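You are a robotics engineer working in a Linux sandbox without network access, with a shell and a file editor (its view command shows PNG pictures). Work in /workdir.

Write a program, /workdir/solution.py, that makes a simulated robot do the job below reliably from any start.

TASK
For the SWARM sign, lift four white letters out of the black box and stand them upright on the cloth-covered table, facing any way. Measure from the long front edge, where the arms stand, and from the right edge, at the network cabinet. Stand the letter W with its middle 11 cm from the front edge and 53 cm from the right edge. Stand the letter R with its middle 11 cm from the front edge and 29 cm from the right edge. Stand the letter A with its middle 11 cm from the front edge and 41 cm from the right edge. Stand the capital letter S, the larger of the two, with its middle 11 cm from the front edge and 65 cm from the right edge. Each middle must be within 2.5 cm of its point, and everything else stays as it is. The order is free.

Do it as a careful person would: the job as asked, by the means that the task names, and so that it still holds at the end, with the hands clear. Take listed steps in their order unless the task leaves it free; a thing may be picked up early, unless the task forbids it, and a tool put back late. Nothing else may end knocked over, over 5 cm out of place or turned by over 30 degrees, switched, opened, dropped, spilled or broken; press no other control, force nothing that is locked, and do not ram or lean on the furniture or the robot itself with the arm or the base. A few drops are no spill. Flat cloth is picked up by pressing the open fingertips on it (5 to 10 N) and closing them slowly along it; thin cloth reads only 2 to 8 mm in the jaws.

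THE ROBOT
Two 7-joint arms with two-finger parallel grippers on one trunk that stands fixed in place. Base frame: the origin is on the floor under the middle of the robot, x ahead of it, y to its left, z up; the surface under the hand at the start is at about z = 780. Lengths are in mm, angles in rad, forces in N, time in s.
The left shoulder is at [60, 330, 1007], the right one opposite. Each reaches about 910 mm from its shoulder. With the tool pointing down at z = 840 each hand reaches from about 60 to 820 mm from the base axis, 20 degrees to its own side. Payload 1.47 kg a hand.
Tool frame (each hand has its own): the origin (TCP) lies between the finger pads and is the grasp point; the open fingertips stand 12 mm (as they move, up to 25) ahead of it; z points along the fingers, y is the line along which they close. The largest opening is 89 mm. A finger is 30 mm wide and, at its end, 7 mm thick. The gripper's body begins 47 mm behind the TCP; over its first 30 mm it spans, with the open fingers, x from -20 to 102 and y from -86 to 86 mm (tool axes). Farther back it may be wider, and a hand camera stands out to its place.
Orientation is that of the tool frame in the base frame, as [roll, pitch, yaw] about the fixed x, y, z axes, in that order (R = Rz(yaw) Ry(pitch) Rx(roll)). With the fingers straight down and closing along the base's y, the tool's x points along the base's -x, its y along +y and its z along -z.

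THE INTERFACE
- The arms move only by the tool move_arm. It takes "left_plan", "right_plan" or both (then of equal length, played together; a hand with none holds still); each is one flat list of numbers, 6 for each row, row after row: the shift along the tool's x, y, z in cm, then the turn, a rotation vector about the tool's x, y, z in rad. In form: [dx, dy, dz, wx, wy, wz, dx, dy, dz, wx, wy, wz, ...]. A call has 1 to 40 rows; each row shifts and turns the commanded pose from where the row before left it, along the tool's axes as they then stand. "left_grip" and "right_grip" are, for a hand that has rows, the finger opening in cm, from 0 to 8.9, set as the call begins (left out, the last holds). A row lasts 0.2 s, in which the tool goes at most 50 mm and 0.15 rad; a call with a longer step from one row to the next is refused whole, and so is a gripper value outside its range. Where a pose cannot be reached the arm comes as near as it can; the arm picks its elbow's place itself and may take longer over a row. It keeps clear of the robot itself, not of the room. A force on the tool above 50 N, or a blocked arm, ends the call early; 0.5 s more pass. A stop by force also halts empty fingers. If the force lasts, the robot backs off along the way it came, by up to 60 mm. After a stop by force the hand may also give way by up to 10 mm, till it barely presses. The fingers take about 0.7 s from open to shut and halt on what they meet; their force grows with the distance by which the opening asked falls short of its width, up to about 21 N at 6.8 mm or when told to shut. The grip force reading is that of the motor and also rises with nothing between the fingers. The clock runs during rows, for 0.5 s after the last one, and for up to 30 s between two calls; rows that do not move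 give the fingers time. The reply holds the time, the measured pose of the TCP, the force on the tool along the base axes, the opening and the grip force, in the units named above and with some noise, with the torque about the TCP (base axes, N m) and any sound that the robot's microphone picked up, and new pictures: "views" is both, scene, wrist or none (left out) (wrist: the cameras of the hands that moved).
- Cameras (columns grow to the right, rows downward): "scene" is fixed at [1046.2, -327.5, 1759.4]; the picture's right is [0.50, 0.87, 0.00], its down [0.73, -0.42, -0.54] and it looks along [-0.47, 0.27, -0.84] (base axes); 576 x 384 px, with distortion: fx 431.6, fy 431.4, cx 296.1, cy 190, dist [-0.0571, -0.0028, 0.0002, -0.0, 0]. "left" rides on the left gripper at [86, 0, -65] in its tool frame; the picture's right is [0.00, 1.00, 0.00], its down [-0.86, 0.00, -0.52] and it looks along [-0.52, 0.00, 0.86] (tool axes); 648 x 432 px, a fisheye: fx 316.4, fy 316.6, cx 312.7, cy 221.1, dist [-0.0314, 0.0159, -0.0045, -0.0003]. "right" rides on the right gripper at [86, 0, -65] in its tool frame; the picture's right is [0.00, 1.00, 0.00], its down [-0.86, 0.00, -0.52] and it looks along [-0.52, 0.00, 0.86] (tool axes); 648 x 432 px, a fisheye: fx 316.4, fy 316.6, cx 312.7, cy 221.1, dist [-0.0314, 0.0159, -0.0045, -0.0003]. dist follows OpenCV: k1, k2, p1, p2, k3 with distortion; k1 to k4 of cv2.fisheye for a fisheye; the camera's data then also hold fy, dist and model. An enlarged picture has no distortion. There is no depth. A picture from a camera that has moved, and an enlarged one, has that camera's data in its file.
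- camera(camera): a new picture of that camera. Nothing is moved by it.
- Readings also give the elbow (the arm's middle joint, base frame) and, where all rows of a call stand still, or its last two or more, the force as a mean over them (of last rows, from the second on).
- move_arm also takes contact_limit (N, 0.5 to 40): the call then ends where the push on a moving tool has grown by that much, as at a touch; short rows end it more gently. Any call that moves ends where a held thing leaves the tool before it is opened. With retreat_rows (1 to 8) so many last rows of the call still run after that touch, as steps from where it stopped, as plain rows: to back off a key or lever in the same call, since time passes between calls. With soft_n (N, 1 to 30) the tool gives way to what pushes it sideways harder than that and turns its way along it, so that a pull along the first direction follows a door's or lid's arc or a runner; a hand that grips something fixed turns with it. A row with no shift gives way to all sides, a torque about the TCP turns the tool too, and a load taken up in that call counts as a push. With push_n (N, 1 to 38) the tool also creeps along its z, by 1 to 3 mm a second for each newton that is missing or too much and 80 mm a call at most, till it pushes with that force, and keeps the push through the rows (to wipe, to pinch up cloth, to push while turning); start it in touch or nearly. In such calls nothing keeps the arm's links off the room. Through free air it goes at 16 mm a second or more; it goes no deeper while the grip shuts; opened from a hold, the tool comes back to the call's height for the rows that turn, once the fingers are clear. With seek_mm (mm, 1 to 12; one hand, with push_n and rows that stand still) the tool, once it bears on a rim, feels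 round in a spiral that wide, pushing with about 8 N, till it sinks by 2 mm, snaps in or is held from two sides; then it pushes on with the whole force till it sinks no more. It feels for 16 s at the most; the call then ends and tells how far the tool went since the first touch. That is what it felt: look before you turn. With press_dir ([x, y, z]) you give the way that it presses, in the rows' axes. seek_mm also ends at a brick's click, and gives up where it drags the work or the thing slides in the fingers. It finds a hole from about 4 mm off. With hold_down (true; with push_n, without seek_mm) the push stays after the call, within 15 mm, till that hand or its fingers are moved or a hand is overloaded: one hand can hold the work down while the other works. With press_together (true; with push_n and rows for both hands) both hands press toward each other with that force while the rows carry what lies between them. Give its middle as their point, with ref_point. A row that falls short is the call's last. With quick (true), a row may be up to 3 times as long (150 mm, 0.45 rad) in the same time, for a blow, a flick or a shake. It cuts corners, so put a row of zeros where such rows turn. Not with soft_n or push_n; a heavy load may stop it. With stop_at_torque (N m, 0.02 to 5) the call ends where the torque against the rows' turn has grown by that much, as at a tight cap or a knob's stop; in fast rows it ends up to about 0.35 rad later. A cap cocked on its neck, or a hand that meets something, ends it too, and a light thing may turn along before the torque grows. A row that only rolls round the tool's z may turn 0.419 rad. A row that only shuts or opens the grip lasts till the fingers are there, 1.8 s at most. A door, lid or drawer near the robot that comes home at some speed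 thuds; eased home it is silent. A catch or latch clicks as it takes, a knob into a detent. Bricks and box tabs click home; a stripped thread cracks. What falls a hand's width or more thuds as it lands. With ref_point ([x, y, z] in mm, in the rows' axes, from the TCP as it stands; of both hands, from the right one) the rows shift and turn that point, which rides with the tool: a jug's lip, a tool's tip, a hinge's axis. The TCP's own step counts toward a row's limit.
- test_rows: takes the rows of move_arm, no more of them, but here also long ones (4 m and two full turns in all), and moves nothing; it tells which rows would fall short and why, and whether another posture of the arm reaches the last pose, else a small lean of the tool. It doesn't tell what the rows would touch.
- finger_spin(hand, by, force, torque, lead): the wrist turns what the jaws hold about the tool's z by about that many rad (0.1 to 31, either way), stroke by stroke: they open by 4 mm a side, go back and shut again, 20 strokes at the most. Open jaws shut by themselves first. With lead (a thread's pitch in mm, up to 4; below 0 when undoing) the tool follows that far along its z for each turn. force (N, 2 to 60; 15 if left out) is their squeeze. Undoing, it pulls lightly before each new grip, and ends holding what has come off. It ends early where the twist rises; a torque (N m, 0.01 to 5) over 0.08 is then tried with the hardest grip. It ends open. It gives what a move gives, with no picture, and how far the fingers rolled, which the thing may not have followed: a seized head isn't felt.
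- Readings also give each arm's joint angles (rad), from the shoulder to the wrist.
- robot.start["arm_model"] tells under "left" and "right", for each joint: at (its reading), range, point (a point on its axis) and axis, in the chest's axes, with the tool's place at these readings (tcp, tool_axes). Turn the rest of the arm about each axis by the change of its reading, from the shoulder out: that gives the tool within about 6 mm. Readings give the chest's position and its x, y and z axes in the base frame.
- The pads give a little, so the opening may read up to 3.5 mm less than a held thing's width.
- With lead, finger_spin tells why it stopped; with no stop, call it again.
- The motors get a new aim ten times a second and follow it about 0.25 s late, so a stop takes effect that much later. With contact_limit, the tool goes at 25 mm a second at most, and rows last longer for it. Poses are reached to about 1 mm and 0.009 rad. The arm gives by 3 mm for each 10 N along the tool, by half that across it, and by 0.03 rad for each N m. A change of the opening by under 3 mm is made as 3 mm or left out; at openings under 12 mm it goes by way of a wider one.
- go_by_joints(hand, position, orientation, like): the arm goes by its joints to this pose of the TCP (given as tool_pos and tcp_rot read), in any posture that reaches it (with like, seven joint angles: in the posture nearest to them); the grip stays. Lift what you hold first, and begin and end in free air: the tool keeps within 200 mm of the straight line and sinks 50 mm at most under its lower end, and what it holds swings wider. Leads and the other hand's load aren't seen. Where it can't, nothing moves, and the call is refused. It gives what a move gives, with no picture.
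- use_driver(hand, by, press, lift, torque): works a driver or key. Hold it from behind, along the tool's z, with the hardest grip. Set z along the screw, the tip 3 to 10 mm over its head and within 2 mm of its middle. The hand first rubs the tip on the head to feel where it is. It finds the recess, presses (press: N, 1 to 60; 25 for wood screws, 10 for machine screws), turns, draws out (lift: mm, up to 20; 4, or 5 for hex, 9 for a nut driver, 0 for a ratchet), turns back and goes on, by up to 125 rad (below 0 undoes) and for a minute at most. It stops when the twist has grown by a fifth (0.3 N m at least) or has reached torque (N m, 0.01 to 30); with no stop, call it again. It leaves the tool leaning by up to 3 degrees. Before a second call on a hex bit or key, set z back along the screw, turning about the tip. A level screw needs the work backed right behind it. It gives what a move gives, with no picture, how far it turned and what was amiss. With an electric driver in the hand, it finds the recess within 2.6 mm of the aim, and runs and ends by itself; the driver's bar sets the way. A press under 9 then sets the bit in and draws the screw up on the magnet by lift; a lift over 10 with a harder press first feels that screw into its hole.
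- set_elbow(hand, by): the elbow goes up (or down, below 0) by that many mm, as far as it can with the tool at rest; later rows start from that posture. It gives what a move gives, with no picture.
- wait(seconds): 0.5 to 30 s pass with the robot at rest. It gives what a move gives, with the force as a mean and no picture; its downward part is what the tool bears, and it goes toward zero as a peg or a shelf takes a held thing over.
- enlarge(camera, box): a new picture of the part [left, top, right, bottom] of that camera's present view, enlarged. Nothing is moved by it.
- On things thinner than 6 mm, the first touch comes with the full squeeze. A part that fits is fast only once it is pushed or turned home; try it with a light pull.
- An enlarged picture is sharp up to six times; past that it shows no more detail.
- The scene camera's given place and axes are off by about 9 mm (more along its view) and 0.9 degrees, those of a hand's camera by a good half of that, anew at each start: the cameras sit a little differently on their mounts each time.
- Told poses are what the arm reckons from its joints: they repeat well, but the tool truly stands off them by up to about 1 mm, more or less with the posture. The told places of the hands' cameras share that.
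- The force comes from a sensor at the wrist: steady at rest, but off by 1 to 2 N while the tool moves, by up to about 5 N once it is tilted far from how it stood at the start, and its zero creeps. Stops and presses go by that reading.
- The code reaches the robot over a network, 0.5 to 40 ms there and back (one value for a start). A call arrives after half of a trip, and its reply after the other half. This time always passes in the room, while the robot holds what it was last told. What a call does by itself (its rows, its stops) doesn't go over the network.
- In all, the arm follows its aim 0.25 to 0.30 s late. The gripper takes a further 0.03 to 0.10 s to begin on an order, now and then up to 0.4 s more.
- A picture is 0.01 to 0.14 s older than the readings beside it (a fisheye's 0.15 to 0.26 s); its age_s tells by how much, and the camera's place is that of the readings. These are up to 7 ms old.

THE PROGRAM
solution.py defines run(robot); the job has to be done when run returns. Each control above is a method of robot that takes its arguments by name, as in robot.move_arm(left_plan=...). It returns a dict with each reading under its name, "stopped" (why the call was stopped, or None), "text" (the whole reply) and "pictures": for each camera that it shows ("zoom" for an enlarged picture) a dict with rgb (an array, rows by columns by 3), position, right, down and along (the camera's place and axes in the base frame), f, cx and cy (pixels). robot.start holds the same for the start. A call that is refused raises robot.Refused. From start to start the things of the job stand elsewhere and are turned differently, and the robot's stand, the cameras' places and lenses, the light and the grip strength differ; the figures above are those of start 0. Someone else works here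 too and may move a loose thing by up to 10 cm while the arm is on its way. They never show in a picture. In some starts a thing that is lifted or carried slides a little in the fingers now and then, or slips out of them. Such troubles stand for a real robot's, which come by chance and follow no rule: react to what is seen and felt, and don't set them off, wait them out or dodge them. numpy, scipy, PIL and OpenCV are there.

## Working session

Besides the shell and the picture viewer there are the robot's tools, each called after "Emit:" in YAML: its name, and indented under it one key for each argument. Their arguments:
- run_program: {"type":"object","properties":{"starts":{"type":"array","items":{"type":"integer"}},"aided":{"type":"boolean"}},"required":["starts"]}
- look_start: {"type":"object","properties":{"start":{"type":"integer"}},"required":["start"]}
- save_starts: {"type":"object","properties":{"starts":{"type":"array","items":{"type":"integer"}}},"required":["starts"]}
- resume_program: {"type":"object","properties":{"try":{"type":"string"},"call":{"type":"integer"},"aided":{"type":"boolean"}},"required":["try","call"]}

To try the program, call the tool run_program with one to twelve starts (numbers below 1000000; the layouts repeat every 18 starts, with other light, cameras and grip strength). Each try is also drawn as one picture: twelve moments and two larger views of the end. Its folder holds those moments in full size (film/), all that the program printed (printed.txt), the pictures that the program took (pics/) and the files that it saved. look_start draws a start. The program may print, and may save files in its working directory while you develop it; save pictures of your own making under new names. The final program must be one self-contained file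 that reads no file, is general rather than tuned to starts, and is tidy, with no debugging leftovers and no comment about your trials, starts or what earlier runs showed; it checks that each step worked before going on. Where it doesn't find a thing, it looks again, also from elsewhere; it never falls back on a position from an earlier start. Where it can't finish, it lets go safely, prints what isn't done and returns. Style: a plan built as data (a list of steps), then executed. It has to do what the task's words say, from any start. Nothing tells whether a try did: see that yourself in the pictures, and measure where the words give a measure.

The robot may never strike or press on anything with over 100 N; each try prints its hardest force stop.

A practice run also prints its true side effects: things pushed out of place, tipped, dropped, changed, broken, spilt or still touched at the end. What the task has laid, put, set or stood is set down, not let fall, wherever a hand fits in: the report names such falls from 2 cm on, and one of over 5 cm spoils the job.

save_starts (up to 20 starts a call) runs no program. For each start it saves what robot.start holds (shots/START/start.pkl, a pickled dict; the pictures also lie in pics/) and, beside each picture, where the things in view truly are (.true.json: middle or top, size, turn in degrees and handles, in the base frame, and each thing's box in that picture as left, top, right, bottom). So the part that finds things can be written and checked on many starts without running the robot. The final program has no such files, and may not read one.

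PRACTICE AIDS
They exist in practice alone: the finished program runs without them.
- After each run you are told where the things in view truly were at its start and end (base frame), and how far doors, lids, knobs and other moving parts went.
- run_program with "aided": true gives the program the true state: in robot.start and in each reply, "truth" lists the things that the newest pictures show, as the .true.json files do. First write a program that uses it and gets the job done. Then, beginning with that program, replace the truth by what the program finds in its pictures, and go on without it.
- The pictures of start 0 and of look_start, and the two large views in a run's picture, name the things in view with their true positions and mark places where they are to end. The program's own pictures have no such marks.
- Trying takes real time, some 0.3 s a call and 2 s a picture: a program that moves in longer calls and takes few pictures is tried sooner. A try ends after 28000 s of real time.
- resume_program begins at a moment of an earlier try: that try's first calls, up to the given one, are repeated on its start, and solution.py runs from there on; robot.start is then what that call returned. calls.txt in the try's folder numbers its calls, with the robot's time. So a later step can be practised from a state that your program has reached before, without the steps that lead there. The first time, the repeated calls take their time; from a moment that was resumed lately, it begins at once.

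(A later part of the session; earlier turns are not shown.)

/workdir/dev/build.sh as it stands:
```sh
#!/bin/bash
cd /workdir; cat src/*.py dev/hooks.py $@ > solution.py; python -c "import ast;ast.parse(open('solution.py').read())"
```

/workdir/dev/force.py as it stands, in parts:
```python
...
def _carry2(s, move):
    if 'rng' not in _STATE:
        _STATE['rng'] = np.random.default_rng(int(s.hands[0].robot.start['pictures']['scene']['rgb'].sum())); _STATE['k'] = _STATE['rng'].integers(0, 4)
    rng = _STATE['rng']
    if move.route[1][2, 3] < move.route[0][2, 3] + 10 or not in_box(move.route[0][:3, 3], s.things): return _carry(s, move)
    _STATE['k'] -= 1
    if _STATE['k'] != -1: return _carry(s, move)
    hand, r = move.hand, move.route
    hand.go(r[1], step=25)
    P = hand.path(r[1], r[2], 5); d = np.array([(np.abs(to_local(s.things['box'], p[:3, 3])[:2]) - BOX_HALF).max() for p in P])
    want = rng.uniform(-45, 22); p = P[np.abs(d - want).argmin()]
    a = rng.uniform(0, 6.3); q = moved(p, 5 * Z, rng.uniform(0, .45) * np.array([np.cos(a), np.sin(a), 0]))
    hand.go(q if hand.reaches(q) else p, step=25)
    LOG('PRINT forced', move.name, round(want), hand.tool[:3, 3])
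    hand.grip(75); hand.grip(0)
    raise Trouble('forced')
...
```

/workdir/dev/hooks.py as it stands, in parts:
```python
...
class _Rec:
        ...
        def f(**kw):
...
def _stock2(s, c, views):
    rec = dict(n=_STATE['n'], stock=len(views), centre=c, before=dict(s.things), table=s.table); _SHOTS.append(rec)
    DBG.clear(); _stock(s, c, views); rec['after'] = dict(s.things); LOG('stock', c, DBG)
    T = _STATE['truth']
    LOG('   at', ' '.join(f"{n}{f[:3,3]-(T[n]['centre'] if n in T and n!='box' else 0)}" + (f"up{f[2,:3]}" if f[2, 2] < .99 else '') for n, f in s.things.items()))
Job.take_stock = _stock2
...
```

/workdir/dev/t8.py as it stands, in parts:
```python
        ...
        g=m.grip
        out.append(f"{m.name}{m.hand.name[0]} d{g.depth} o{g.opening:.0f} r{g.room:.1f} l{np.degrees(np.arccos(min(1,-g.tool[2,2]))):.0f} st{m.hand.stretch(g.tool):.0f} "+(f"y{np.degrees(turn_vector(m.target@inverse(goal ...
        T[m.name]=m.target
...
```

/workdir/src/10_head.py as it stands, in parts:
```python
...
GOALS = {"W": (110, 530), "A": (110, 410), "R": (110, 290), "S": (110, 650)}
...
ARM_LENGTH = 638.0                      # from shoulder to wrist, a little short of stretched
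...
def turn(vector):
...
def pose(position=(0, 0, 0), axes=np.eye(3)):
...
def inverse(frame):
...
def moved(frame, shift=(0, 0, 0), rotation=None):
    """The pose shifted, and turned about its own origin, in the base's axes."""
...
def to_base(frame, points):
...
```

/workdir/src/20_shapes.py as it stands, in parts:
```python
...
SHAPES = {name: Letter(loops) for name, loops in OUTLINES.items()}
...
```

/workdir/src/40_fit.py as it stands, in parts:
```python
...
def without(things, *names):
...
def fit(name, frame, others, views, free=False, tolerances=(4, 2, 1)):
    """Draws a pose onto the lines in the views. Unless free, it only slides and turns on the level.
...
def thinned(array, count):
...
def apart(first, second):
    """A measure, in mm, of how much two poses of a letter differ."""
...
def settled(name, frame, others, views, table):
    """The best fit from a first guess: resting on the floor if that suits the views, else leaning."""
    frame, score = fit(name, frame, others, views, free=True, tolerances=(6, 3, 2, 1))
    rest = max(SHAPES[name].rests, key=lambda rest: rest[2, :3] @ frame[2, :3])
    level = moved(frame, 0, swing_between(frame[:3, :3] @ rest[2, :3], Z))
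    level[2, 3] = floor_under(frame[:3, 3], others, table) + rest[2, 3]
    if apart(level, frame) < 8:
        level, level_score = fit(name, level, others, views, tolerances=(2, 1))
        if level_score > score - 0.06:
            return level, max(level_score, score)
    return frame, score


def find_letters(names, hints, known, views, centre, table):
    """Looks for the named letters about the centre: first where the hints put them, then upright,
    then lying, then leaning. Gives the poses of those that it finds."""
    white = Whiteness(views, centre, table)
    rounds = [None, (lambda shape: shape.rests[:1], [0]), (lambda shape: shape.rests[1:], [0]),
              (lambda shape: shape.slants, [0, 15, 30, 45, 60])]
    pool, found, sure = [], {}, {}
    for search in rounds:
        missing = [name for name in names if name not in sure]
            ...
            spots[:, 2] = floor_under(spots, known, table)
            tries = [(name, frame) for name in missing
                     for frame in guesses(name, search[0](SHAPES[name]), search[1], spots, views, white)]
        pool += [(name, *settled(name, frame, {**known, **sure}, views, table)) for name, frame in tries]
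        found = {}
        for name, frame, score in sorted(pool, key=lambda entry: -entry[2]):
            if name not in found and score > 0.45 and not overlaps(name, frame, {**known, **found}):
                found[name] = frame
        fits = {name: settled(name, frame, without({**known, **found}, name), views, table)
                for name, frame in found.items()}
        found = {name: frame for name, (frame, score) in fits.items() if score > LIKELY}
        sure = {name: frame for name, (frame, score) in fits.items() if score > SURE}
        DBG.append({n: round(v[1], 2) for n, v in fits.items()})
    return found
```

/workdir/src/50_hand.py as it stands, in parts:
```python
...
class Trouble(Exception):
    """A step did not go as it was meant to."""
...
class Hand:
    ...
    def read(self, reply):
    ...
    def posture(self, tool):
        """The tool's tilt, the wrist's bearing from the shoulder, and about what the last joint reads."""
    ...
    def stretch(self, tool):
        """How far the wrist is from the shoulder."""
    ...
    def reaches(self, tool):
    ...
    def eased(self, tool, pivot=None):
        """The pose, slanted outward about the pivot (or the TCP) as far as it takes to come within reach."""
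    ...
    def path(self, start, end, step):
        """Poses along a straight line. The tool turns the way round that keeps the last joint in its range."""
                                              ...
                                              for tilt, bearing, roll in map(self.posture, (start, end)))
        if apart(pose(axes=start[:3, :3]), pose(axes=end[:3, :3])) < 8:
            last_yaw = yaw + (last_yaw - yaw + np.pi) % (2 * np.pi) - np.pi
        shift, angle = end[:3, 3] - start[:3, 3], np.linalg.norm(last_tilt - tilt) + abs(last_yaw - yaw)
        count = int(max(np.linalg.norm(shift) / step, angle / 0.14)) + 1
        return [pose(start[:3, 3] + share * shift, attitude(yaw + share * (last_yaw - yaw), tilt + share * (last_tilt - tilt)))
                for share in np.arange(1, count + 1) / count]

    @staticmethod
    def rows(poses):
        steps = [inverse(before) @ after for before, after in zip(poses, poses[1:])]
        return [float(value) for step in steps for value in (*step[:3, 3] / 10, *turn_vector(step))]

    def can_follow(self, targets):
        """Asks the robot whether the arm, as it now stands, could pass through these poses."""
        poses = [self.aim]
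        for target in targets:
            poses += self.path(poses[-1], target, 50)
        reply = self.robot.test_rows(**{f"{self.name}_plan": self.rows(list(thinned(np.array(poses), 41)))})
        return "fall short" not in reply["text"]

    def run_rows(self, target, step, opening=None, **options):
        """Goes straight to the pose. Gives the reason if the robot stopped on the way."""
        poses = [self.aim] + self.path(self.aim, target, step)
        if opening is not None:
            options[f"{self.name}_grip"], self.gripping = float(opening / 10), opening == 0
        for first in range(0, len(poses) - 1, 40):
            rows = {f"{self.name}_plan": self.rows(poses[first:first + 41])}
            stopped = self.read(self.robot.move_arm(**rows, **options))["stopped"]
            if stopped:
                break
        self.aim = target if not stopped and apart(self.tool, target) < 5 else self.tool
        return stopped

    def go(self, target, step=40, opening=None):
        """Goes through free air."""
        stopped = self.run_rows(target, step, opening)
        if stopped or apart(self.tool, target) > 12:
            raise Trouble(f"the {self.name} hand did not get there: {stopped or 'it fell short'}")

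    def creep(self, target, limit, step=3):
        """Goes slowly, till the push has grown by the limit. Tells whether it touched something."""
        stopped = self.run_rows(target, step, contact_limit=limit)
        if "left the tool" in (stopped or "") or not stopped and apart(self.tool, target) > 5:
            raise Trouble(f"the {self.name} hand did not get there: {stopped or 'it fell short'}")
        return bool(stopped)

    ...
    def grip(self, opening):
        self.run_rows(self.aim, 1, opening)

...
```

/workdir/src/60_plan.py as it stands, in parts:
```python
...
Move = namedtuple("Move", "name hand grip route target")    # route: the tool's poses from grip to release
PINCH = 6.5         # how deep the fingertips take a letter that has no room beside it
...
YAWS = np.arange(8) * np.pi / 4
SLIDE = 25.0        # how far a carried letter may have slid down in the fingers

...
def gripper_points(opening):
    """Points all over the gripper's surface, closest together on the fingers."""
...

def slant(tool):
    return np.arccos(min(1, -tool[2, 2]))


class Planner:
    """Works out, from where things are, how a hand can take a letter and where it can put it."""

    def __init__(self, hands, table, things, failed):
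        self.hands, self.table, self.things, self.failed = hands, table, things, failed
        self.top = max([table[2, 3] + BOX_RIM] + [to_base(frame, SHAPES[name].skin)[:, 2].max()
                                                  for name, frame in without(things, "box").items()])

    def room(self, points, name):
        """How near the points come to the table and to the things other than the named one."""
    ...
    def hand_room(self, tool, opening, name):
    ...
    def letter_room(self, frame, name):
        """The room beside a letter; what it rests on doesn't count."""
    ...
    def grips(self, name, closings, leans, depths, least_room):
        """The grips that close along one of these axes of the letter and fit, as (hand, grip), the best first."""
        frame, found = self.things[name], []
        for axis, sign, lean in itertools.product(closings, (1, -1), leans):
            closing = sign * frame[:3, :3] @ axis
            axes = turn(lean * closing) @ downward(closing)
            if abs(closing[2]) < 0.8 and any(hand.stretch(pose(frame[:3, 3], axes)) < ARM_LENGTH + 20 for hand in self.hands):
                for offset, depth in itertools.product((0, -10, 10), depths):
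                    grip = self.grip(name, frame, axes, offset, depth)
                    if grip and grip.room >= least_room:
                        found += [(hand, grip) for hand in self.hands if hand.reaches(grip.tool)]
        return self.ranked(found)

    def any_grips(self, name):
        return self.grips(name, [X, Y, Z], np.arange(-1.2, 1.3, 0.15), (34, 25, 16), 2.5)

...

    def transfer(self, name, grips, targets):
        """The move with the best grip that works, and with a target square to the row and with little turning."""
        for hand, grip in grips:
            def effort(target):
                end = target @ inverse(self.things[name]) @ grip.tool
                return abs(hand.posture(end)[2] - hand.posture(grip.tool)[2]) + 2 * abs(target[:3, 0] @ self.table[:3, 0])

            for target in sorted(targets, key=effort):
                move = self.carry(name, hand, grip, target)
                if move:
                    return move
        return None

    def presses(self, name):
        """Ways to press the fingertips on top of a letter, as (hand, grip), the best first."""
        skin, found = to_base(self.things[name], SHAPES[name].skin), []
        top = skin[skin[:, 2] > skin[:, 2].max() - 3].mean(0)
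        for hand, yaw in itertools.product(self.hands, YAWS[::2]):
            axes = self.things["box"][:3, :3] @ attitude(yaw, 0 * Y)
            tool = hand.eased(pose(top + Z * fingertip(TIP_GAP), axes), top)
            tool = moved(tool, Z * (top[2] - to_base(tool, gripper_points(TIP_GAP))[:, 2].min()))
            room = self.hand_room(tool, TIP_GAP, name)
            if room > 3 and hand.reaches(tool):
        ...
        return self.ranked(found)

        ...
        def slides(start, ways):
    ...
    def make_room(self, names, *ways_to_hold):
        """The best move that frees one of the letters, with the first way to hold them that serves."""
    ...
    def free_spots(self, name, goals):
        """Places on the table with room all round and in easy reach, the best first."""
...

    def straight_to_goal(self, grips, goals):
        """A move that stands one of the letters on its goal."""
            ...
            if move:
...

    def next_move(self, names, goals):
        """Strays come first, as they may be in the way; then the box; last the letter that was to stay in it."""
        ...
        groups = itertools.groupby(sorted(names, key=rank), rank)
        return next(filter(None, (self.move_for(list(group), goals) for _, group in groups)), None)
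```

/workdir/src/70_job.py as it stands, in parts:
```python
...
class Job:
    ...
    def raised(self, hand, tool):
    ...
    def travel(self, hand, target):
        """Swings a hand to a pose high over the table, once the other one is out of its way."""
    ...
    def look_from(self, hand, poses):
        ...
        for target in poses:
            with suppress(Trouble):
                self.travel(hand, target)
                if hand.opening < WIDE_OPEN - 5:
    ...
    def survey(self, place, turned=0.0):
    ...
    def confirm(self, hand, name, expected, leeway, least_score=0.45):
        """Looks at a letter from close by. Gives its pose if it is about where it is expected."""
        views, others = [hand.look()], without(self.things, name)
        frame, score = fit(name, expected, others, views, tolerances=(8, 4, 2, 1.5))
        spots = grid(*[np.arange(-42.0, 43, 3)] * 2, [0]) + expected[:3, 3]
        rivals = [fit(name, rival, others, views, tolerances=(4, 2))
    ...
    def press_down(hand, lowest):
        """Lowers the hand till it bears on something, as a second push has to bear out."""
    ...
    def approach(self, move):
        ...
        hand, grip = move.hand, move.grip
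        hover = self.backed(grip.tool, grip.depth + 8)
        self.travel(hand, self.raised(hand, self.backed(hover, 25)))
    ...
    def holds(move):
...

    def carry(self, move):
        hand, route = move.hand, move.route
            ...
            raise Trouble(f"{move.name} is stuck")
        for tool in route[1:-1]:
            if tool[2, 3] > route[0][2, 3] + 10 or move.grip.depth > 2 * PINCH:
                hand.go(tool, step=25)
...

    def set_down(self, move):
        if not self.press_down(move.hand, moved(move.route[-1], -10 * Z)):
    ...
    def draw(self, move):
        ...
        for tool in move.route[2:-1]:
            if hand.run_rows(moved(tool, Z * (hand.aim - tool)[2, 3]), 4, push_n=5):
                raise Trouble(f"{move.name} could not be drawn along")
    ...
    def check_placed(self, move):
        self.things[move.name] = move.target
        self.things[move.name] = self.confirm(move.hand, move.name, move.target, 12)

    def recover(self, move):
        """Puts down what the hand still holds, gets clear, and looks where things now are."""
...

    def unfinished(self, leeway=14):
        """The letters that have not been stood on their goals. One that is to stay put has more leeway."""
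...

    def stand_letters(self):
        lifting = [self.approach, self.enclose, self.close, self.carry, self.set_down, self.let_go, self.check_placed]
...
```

```bash
cd /workdir; python - <<'EOF'
def edit(p,pairs):
    s=open(p).read()
    for a,b in pairs:
        if isinstance(a,tuple):
            i=s.index(a[0]); j=s.index(a[1],i) if a[1] else len(s); s=s[:i]+b+s[j:]
        else:
            assert a in s,a; s=s.replace(a,b)
    open(p,'w').write(s)
edit('src/40_fit.py',[
('''def find_letters(''','''def refined(name, frame, others, views, table):
    """Settles a pose. An S looks much the same rocked to either side or upside down, so those are tried too."""
    rolls = (0, 0.27, -0.27, np.pi, np.pi + 0.27, np.pi - 0.27) if name in "Ss" else (0,)
    fits = [settled(name, frame @ pose(axes=turn(roll * Y)), others, views, table) for roll in rolls]
    likelier_upright = 0.01 if name in GOALS else 0.025
    return max(fits, key=lambda entry: entry[1] + likelier_upright * entry[0][2, 2])


def find_letters('''),
('''        fits = {name: settled(name, frame, without({**known, **found}, name), views, table)''','''        fits = {name: refined(name, frame, without({**known, **found}, name), views, table)'''),
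('''            return level, max(level_score, score)''','''            return level, max(level_score, score)'''),
('''        if level_score > score - 0.06:''','''        if level_score > score - 0.05:'''),
])
edit('src/50_hand.py',[
(('    def run_rows(self','    def creep('),'''    def run_rows(self, targets, step, opening=None, **options):
        """Goes in straight lines through the poses. Gives the reason if the robot stopped on the way."""
        poses = self.through(targets, step)
        if opening is not None:
            options[f"{self.name}_grip"], self.gripping = float(opening / 10), opening == 0
        for first in range(0, len(poses) - 1, 40):
            rows = {f"{self.name}_plan": self.rows(poses[first:first + 41])}
            stopped = self.read(self.robot.move_arm(**rows, **options))["stopped"]
            if stopped:
                break
        self.aim = targets[-1] if not stopped and apart(self.tool, targets[-1]) < 5 else self.tool
        return stopped

    def go(self, *targets, step=40, opening=None):
        """Goes through free air."""
        stopped = self.run_rows(targets, step, opening)
        if stopped or apart(self.tool, targets[-1]) > 12:
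            raise Trouble(f"the {self.name} hand did not get there ({stopped or 'it fell short'})")

'''),
('self.run_rows(target, step, contact_limit=limit)','self.run_rows([target], step, contact_limit=limit)'),
('''did not get there: {stopped or 'it fell short'}")''','''did not get there ({stopped or 'it fell short'})")'''),
('self.run_rows(self.aim, 1, opening)','self.run_rows([self.aim], 1, opening)'),
(('    def can_follow(','        return "fall short"'),'''    def through(self, targets, step):
        poses = [self.aim]
        for target in targets:
            poses += self.path(poses[-1], target, step)
        return poses

    def can_follow(self, targets):
        """Asks the robot whether the arm, as it now stands, could pass through these poses."""
        poses = thinned(np.array(self.through(targets, 50)), 41)
        reply = self.robot.test_rows(**{f"{self.name}_plan": self.rows(list(poses))})
'''),
])
edit('src/60_plan.py',[
('''def slant(tool):
    return np.arccos(min(1, -tool[2, 2]))
''','''def slant(tool):
    return np.arccos(min(1, -tool[2, 2]))


def backed(tool, distance):
    return tool @ pose(-distance * Z)


def first(options):
    return next(filter(None, options), None)
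'''),
('''found += [(hand, grip) for hand in self.hands if hand.reaches(grip.tool)]''','''found += [(hand, grip) for hand in self.hands
                                  if hand.reaches(grip.tool) and hand.stretch(backed(grip.tool, depth + 8)) < ARM_LENGTH + 6]'''),
(('    def carry(self','    def transfer('),'''    def flight(self, name, hand, grip, end):
        """The poses of the lowest way from the grip to over the end that is safe even if the letter slides."""
        held = inverse(grip.tool) @ self.things[name]
        stations, rises = [grip.tool] + hand.path(grip.tool, end, 15), []
        for tool in stations:
            points = np.vstack([to_base(tool @ held, SHAPES[name].skin[::2]) - SLIDE * Z,
                                to_base(tool, gripper_points(round(grip.width)))])
            rise = self.top + 8 - points[:, 2].min()
            while self.room(points + (rise - 6) * Z, name) > 8:
                rise -= 6
            rises.append(rise)
        outline = [*enumerate(rises), (0, -999), (len(rises) - 1, -999)]
        return [hand.eased(moved(stations[k], rises[k] * Z)) for k in sorted(ConvexHull(outline).vertices)[:-2]]

    def passable(self, name, hand, grip, route):
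        held = inverse(grip.tool) @ self.things[name]
        tight = min(self.letter_room(self.things[name], name) - 1.5, 2)
        return all(hand.reaches(tool) and self.hand_room(tool, grip.width, name) >= min(grip.room - 1, 4)
                   and self.letter_room(tool @ held, name) >= tight
                   for start, stop in zip(route, route[1:]) for tool in hand.path(start, stop, 15))

    def lifts(self, name, hand, grip):
        """Whether the letter comes free when it is lifted straight up."""
        return self.passable(name, hand, grip, [grip.tool] + self.flight(name, hand, grip, grip.tool)[:1])

    def carry(self, name, hand, grip, target):
        """The move that lifts the letter and sets it down at the target, if there is room."""
        end = target @ inverse(self.things[name]) @ grip.tool
        if (slant(end) > 1.27 or not hand.reaches(end) or self.letter_room(target, name) < 5
                or min(self.hand_room(end, opening, name) for opening in (grip.width, grip.opening + 4)) < 5
                or sum(move.hand is hand and apart(end, move.route[-1]) < 15 for move in self.failed) > 1):
            return None
        route = [grip.tool, *self.flight(name, hand, grip, end), end]
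        return Move(name, hand, grip, route, target) if self.passable(name, hand, grip, route) else None

'''),
(('    def transfer(','    def presses('),'''    def transfer(self, name, grips, targets):
        """The move with the best grip that works, and with a target square to the row and with little turning."""
        def effort(hand, grip, target):
            end = target @ inverse(self.things[name]) @ grip.tool
            return abs(hand.posture(end)[2] - hand.posture(grip.tool)[2]) + 2 * abs(target[:3, 0] @ self.table[:3, 0])

        return first(self.carry(name, hand, grip, target) for hand, grip in grips
                     for target in sorted(targets, key=partial(effort, hand, grip)))

'''),
(('    def straight_to_goal(','    def next_move('),'''    def to_goal(self, name, grips, goals):
        """A move that stands the letter on its goal."""
        return self.transfer(name, grips, [moved(goals[name], 0, yaw * Z) for yaw in (YAWS if name in GOALS else [0])])

    def raising(self, name, grips, goals):
        """A move that lays a tumbled letter on free cloth, nearer to upright than it is."""
        spots = self.free_spots(name, goals)
        return first(self.transfer(name, grips, [pose(spot, turn(yaw * Z)) @ rest for spot in spots for yaw in YAWS])
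                     for rest in SHAPES[name].rests if rest[2, 2] > self.things[name][2, 2] + 0.25)

    def detour(self, name, grips, goals):
        """A move that puts the letter on free cloth in such a way that the next move gets it further."""
        spots = self.free_spots(name, goals)
        for rest, yaw in itertools.product(SHAPES[name].rests, YAWS):
            if rest[2, 2] > self.things[name][2, 2] - 0.25:
                move = self.transfer(name, grips, [pose(spot, turn(yaw * Z)) @ rest for spot in spots])
                if move:
                    then = Planner(self.hands, self.table, {**self.things, name: move.target}, self.failed)
                    regrips = then.any_grips(name)
                    if then.to_goal(name, regrips, goals) or then.raising(name, regrips, goals):
                        return move
        return None

    def free_grips(self, names, find):
        """For those of the letters that can be lifted at all, the grips; the letter with the best one first."""
        found = {name: find(name) for name in names}
        free = [name for name in names if any(self.lifts(name, *entry) for entry in found[name])]
        return {name: found[name] for name in sorted(free, key=lambda name: found[name][0][1].cost)}

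    def move_for(self, names, goals):
        """The surest move toward standing one of these letters on its goal."""
        upright = [name for name in names if self.things[name][2, 2] > 0.95]
        pinches = [partial(self.grips, closings=closings, leans=np.arange(-0.36, 0.4, 0.09),
                           depths=(PINCH, PINCH + 5), least_room=1.2) for closings in ([Y], [X, Z])]
        grips = self.free_grips(upright, self.firm_grips)
        move = (first(self.to_goal(name, grips[name], goals) for name in grips)
                or self.make_room([name for name in upright if name not in grips], *pinches))
        if move:
            return move
        grips = self.free_grips(names, self.any_grips)
        hemmed_in = [name for name in names if name not in grips]
        return (first(way(name, grips[name], goals) for way in (self.to_goal, self.raising, self.detour) for name in grips)
                or self.make_room([name for name in hemmed_in if name not in upright], *pinches, self.presses)
                or self.make_room([name for name in hemmed_in if name in upright], self.presses))

'''),
('''    def any_grips(self, name):''','''    def firm_grips(self, name):
        return self.grips(name, [Y], np.arange(-0.48, 0.5, 0.12), (34, 26), 2.8)

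    def any_grips(self, name):'''),
('''        return next(filter(None, (self.move_for(list(group), goals) for _, group in groups)), None)''','''        return first(self.move_for(list(group), goals) for _, group in groups)'''),
('SLIDE = 25.0        #','SLIDE = 22.0        #'),
])
edit('src/70_job.py',[
('''    @staticmethod
    def backed(tool, distance):
        return tool @ pose(-distance * Z)

''',''),
('self.backed(','backed('),
('''        self.travel(hand, self.raised(hand, backed(hover, 25)))
        hand.go(backed(hover, 25), opening=grip.opening)
''','''        above = hand.eased(backed(hover, 25))
        self.travel(hand, self.raised(hand, above))
        hand.go(above, opening=grip.opening)
'''),
('''        frame, score = fit(name, expected, others, views, tolerances=(8, 4, 2, 1.5))
''','''        near, far = (fit(name, expected, others, views, tolerances=steps) for steps in ((1.5,), (8, 4, 2, 1.5)))
        frame, score = near if near[1] > far[1] - 0.04 and apart(near[0], far[0]) > 3 else far
'''),
(('        for tool in route[1:-1]:\n            if tool[2, 3]','    def set_down('),'''        if route[1][2, 3] > route[0][2, 3] + 10:
            hand.go(route[1], step=25)
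            hand.go(*route[2:-1], step=25)
        elif any(hand.creep(tool, 5, step=5) for tool in route[2:-1]):
            raise Trouble(f"{move.name} met something")
        if not self.holds(move):
            raise Trouble(f"{move.name} slipped out")

'''),
('hand.run_rows(moved(tool, Z * (hand.aim - tool)[2, 3]), 4, push_n=5)','hand.run_rows([moved(tool, Z * (hand.aim - tool)[2, 3])], 4, push_n=5)'),
('''        self.things[move.name] = move.target
        self.things[move.name] = self.confirm(move.hand, move.name, move.target, 12)
''','''        """A letter that stood all along is checked from where the hand is, any other from all sides."""
        stood = min(self.things[move.name][2, 2], move.target[2, 2]) > 0.999 and move.grip.depth
        self.things[move.name] = move.target
        if stood:
            self.things[move.name] = self.confirm(move.hand, move.name, move.target, 12)
        else:
            self.survey(move.target[:3, 3])
'''),
(('    def unfinished(','    def stand_letters('),'''    def in_place(self, name, leeway):
        """Whether the letter has been stood on its goal or, if it was to stay put, is still about as it was."""
        if name not in self.things or name in self.dropped:
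            return False
        frame, goal = self.things[name], self.goals[name]
        distance = np.linalg.norm((frame - goal)[:3, 3])
        if name in GOALS:
            return distance < leeway and frame[2, 2] > 0.985
        return distance < 40 and frame[2, 2] > 0.9 and abs(frame[:3, 1] @ goal[:3, 1]) > 0.9

    def unfinished(self, leeway=14):
        return [name for name in self.goals if not self.in_place(name, leeway)]

'''),
])
EOF
grep -n "first" src/*.py | grep -v '"""' | cut -c1-150
```

```text
src/20_shapes.py:3:class Edges(namedtuple("Edges", "points tangents first second sharp")):
src/20_shapes.py:8:        rows = [(point, unit(end - start), first, second, sharp)
src/20_shapes.py:9:                for start, end, first, second, sharp in lines for point in along(start, end, step)]
src/20_shapes.py:15:        first, second = (sight * self.first).sum(1) > 0, (sight * self.second).sum(1) > 0
src/20_shapes.py:16:        return np.where(self.sharp, first | second, first != second)
src/40_fit.py:22:    lifted = to_base(frame, edges.points + 0.3 * unit(edges.first + edges.second))
src/40_fit.py:91:def apart(first, second):
src/40_fit.py:93:    return np.linalg.norm(first[:3, 3] - second[:3, 3]) + 20 * np.linalg.norm(first[:3, :3] - second[:3, :3])
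src/50_hand.py:88:        for first in range(0, len(poses) - 1, 40):
src/50_hand.py:89:            rows = {f"{self.name}_plan": self.rows(poses[first:first + 41])}
src/60_plan.py:36:def first(options):
src/60_plan.py:162:        return first(self.carry(name, hand, grip, target) for hand, grip in grips
src/60_plan.py:196:        return [[bend, end] for first, second in itertools.permutations((ways[::8], ways[4::8]))
src/60_plan.py:197:                for bend in slides(0, first) for end in slides(bend, second)]
src/60_plan.py:239:        return first(self.transfer(name, grips, [pose(spot, turn(yaw * Z)) @ rest for spot in spots for yaw in YAWS])
src/60_plan.py:267:        move = (first(self.to_goal(name, grips[name], goals) for name in grips)
src/60_plan.py:273:        return (first(way(name, grips[name], goals) for way in (self.to_goal, self.raising, self.detour) for name in grips)
src/60_plan.py:283:        return first(self.move_for(list(group), goals) for _, group in groups)
```

```bash
cd /workdir; cat > dev/ed.py <<'EOF'
def edit(p,pairs):
    p='/workdir/'+p; s=open(p).read()
    for a,b in pairs:
        if isinstance(a,tuple):
            i=s.index(a[0]); j=s.index(a[1],i) if a[1] else len(s); s=s[:i]+b+s[j:]
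        else:
            assert a in s,a; s=s.replace(a,b)
    open(p,'w').write(s)
EOF
cd dev; python - <<'EOF'
from ed import edit
edit('src/60_plan.py',[('first(','first_of('),('SLIDE = 22.0 ','SLIDE = 26.0 ')])
edit('src/70_job.py',[
(('    def recover(self','        with suppress(Trouble):\n            if hand.tool[2, 3] < self.height + 170'),'''    def put_back(self, move):
        """Takes a letter back to where it came from, or failing that sets it down where it is."""
        hand, start = move.hand, move.route[0]
        peak = max(tool[2, 3] for tool in move.route)
        with suppress(Trouble):
            if apart(hand.tool, start) > 15:
                hand.go(*(hand.eased(moved(tool, Z * (peak - tool[2, 3]))) for tool in (hand.aim, start)), step=15)
                hand.creep(moved(start, Z * min(move.grip.depth, peak - start[2, 3])), 3, step=5)
        with suppress(Trouble):
            self.press_down(hand, moved(hand.aim, Z * (self.height + 15 - hand.aim[2, 3])))
        hand.grip(move.grip.opening)

    def recover(self, move):
        """Puts down what the hand still holds, gets clear, and looks where things now are."""
        hand, places = move.hand, [move.hand.tool[:3, 3], move.grip.tool[:3, 3]]
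        if hand.gripping and self.holds(move):
            self.put_back(move)
        elif hand.gripping:
            self.dropped.add(move.name)
'''),
])
edit('dev/force.py',[("hand.path(r[1], r[2], 5)","hand.path(r[1], moved(r[-1], Z * (r[1] - r[-1])[2, 3]), 5)")])
edit('dev/t8.py',[('{time.time()-t0:.0f}s")','''{[round(r[2,3]-m.route[-1][2,3]) for r in m.route[1:-1]] if done else ''} {time.time()-t0:.0f}s")''')])
edit('dev/hooks.py',[("""(f"up{f[2,:3]}" if f[2, 2] < .99 else '')""","""(f"up{f[2,:3]}" if f[2, 2] < .99 else '') + (f"T{T[n]['tilt']}" if n in T and T[n].get('tilt') else '')""")])
EOF
(timeout 570 python t8.py 0 1 2 3 4 5 6 7 8 9 > /tmp/o1 2>&1 &); timeout 570 python t8.py 10 11 12 13 14 15 16 17 > /tmp/o2 2>&1;  sleep 45; cat /tmp/o1 /tmp/o2 | sed 's/ o[0-9]* / /g'
```

```text
0 [690.  71.] Wl d34 r7.0 l7 st627 y0 [106, 130, 130, 40] 6s | Al d11.5 r2.0 l0 st591 [  0. -14.]  9s | Al d34 r5.6 l7 st562 y0 [130, 130, 40] 4s | Sl d6.5 r2.0 l0 st611 [10. -1.]  6s | Sl d34 r3.9 l0 st615 y0 [118, 130, 136, 136, 130, 40] 4s | Rl d6.5 r3.0 l0 st560 [ 27. -11.]  4s | Rl d34 r7.0 l0 st582 y0 [82, 130, 130, 88, 40] 1s
1 [690. -85.] Wr d34 r7.0 l0 st596 y0 [106, 136, 136, 130, 40] 6s | Ar d11.5 r2.0 l0 st592 [  0. -14.]  9s | Ar d34 r5.6 l7 st551 y180 [130, 130, 40] 4s | Sr d6.5 r1.8 l10 st626 [10. -1.]  7s | Sr d34 r3.4 l14 st625 y0 [118, 136, 136, 130, 40] 4s | Rr d6.5 r3.0 l0 st608 [ 27. -11.]  5s | Rr d34 r7.0 l0 st621 y0 [82, 130, 130, 40] 1s
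2 [ 640. -120.] Wr d34 r7.0 l0 st540 y0 [106, 136, 136, 130, 40] 7s | Ar d11.5 r2.0 l0 st534 [  0. -14.]  10s | Ar d34 r5.6 l0 st524 y180 [130, 130, 40] 5s | Sr d6.5 r2.0 l0 st593 [10. -1.]  6s | Sr d34 r3.9 l0 st596 y0 [118, 130, 136, 136, 130, 40] 3s | Rr d6.5 r3.0 l0 st549 [ 27. -11.]  3s | Rr d34 r7.0 l0 st562 y0 [82, 130, 130, 40] 1s
3 [690. 144.] Wl d34 r7.0 l0 st613 y0 [106, 124, 130, 130, 40] 6s | Al d11.5 r2.0 l0 st567 [  0. -14.]  9s | Al d34 r5.6 l0 st566 y0 [130, 130, 94, 40] 4s | Sl d6.5 r2.0 l0 st594 [10. -1.]  5s | Sl d34 r3.9 l0 st598 y0 [118, 136, 136, 124, 40] 3s | Rl d6.5 r3.0 l0 st543 [ 27. -11.]  3s | Rl d34 r7.0 l0 st564 y0 [82, 130, 130, 94, 40] 1s
4 [ 690. -175.] Wr d34 r7.0 l0 st576 y0 [106, 124, 136, 136, 130, 40] 6s | Ar d11.5 r2.0 l0 st563 [  0. -14.]  8s | Ar d34 r5.6 l0 st555 y180 [130, 136, 130, 40] 4s | Sr d6.5 r2.0 l0 st618 [10. -1.]  6s | Sr d34 r3.9 l0 st621 y0 [118, 130, 136, 136, 40] 3s | Rr d6.5 r3.0 l0 st571 [ 27. -11.]  4s | Rr d34 r7.0 l0 st587 y0 [82, 130, 130, 40] 1s
5 [640. 122.] Wl d34 r7.0 l0 st576 y0 [106, 130, 130, 40] 6s | Al d11.5 r2.0 l0 st528 [  0. -14.]  10s | Al d34 r5.6 l0 st527 y0 [130, 130, 94, 40] 4s | Sl d6.5 r2.0 l0 st551 [10. -1.]  5s | Sl d34 r3.9 l0 st555 y0 [118, 130, 136, 136, 130, 40] 3s | Rl d6.5 r3.0 l0 st500 [ 27. -11.]  5s | Rl d34 r7.0 l0 st521 y0 [82, 130, 130, 94, 40] 2s
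6 [690. 129.] Wl d34 r7.0 l0 st619 y0 [106, 130, 130, 40] 6s | Al d11.5 r2.0 l0 st571 [  0. -14.]  8s | Al d34 r5.6 l0 st571 y0 [130, 130, 40] 4s | Sl d6.5 r2.0 l0 st597 [10. -1.]  7s | Sl d34 r3.9 l0 st601 y0 [118, 130, 136, 136, 130, 40] 4s | Rl d6.5 r3.0 l0 st546 [ 27. -11.]  3s | Rl d34 r7.0 l0 st567 y0 [82, 130, 130, 40] 1s
7 [589.   0.] Wr d34 r7.0 l0 st535 y90 [106, 136, 136, 130, 112, 40] 7s | Al d11.5 r2.0 l0 st536 [  0. -14.]  10s | Al d34 r5.6 l0 st538 y-90 [130, 130, 40] 5s | Sl d6.5 r2.0 l0 st545 [10. -1.]  8s | Sl d34 r3.9 l0 st548 y0 [118, 130, 136, 136, 118, 40] 4s | Rl d6.5 r3.0 l0 st497 [ 27. -11.]  5s | Rl d34 r7.0 l0 st518 y0 [82, 130, 130, 40] 1s
8 [ 690. -123.] Wr d34 r7.0 l0 st586 y0 [106, 124, 136, 136, 130, 40] 5s | Ar d11.5 r2.0 l0 st578 [  0. -14.]  8s | Ar d34 r5.6 l0 st569 y180 [130, 136, 130, 40] 4s | Rr d6.5 r2.0 l0 st591 [  25. -112.]  7s | Rr d34 r7.0 l0 st571 y0 [82, 130, 130, 40] 2s | Sr d34 r7.0 l0 st630 y0 [118, 130, 130, 40] 1s
10 [640. 232.] Wl d34 r7.0 l0 st540 y0 [106, 124, 130, 130, 40] 7s | Al d11.5 r2.0 l0 st501 [  0. -14.]  9s | Al d34 r5.6 l0 st498 y0 [130, 130, 94, 40] 4s | Sl d6.5 r2.0 l0 st536 [10. -1.]  6s | Sl d34 r3.9 l0 st539 y0 [118, 130, 136, 136, 130, 40] 3s | Rl d6.5 r3.0 l0 st484 [ 27. -11.]  4s | Rl d34 r7.0 l0 st504 y0 [82, 130, 130, 94, 40] 1s
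11 [690. 193.] Wl d34 r7.0 l0 st598 y0 [106, 124, 130, 130, 40] 5s | Al d11.5 r2.0 l0 st555 [  0. -14.]  13s | Al d34 r5.6 l0 st554 y0 [130, 130, 94, 40] 6s | Sl d6.5 r2.0 l0 st587 [10. -1.]  6s | Sl d34 r3.9 l0 st591 y0 [118, 136, 136, 124, 40] 3s | Rl d6.5 r3.0 l0 st535 [ 27. -11.]  4s | Rl d34 r7.0 l0 st556 y0 [82, 130, 130, 94, 40] 1s
12 [640.  57.] Wl d34 r7.0 l0 st605 y0 [106, 130, 136, 130, 40] 6s | Al d11.5 r2.0 l0 st552 [  0. -14.]  10s | Al d34 r5.6 l0 st553 y0 [130, 130, 40] 4s | Sl d6.5 r2.0 l0 st569 [10. -1.]  7s | Sl d34 r3.9 l0 st573 y0 [118, 130, 136, 136, 130, 40] 3s | Rl d6.5 r3.0 l0 st519 [ 27. -11.]  4s | Rl d34 r7.0 l0 st541 y0 [82, 130, 130, 40] 1s
13 [ 690. -163.] Wr d34 r7.0 l0 st578 y0 [106, 124, 136, 136, 40] 6s | Ar d11.5 r2.0 l0 st566 [  0. -14.]  9s | Ar d34 r5.6 l0 st558 y180 [130, 136, 130, 40] 4s | Sr d6.5 r2.0 l0 st622 [10. -1.]  7s | Sr d34 r3.9 l0 st625 y0 [118, 130, 136, 136, 40] 4s | Rr d6.5 r3.0 l0 st576 [ 27. -11.]  4s | Rr d34 r7.0 l0 st591 y0 [82, 130, 130, 124, 40] 1s
14 [690. -95.] Wr d34 r7.0 l0 st593 y0 [106, 136, 136, 130, 40] 5s | Ar d11.5 r2.0 l0 st588 [  0. -14.]  8s | Ar d34 r5.6 l7 st547 y180 [130, 130, 40] 4s | Rr d6.5 r2.0 l0 st603 [  25. -112.]  9s | Rr d34 r7.0 l0 st578 y0 [82, 130, 130, 124, 40] 3s | Sr d34 r7.0 l7 st627 y0 [118, 130, 130, 40] 2s
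15 [690. 166.] Wl d34 r7.0 l0 st606 y0 [106, 130, 130, 40] 5s | Al d11.5 r2.0 l0 st561 [  0. -14.]  8s | Al d34 r5.6 l0 st560 y0 [130, 130, 94, 40] 4s | Sl d6.5 r2.0 l0 st591 [10. -1.]  6s | Sl d34 r3.9 l0 st594 y0 [118, 130, 136, 136, 130, 40] 3s | Rl d6.5 r3.0 l0 st539 [ 27. -11.]  3s | Rl d34 r7.0 l0 st560 y0 [82, 130, 130, 94, 40] 1s
16 [688. -50.] Wr d34 r7.0 l0 st605 y0 [106, 130, 136, 136, 130, 40] 5s | Ar d11.5 r2.0 l0 st604 [  0. -14.]  9s | Ar d34 r5.6 l7 st563 y180 [130, 130, 40] 4s | Rr d6.5 r2.0 l0 st623 [  25. -112.]  10s | Rr d34 r7.0 l0 st591 y0 [82, 130, 130, 40] 2s | Sl d34 r7.0 l7 st635 y0 [118, 130, 130, 40] 1s
17 [671.  50.] Wr d34 r7.0 l0 st629 y0 [106, 136, 136, 130, 40] 6s | Al d11.5 r2.0 l0 st582 [  0. -14.]  10s | Al d34 r5.6 l7 st554 y0 [130, 130, 40] 4s | Sl d6.5 r2.0 l0 st600 [10. -1.]  7s | Sl d34 r3.9 l0 st604 y0 [118, 136, 136, 130, 40] 3s | Rl d6.5 r3.0 l0 st550 [ 27. -11.]  3s | Rl d34 r7.0 l0 st572 y0 [82, 130, 130, 40] 1s
```

```bash
cd /workdir; dev/build.sh dev/force.py; cat > dev/story.sh <<'EOF'
#!/bin/bash
# compact story of a run from the first trouble on
for r in "$@"; do echo "== $r"; grep -v '   \. ' /workdir/runs/$r/log.txt | sed -n '/PRINT/,$p' | grep -v "confirm.*False\|stock\| table " | sed 's/at box\[[^]]*\]//; s/[WARSs]\[ *-\?[012]\.[0-9]* *-\?[012]\.[0-9]* *-\?0\.[0-9]* *\]\( \|$\)//g; s/^\([0-9]*\) [0-9]* \[[0-9]*\]/\1/; s/\.[0-9]\? / /g; s/  */ /g; s/PRINT Looking again/!/' | grep -v '^[0-9]* *$' | cut -c1-130; done
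EOF
chmod +x dev/story.sh
```

```text
(no output)
```

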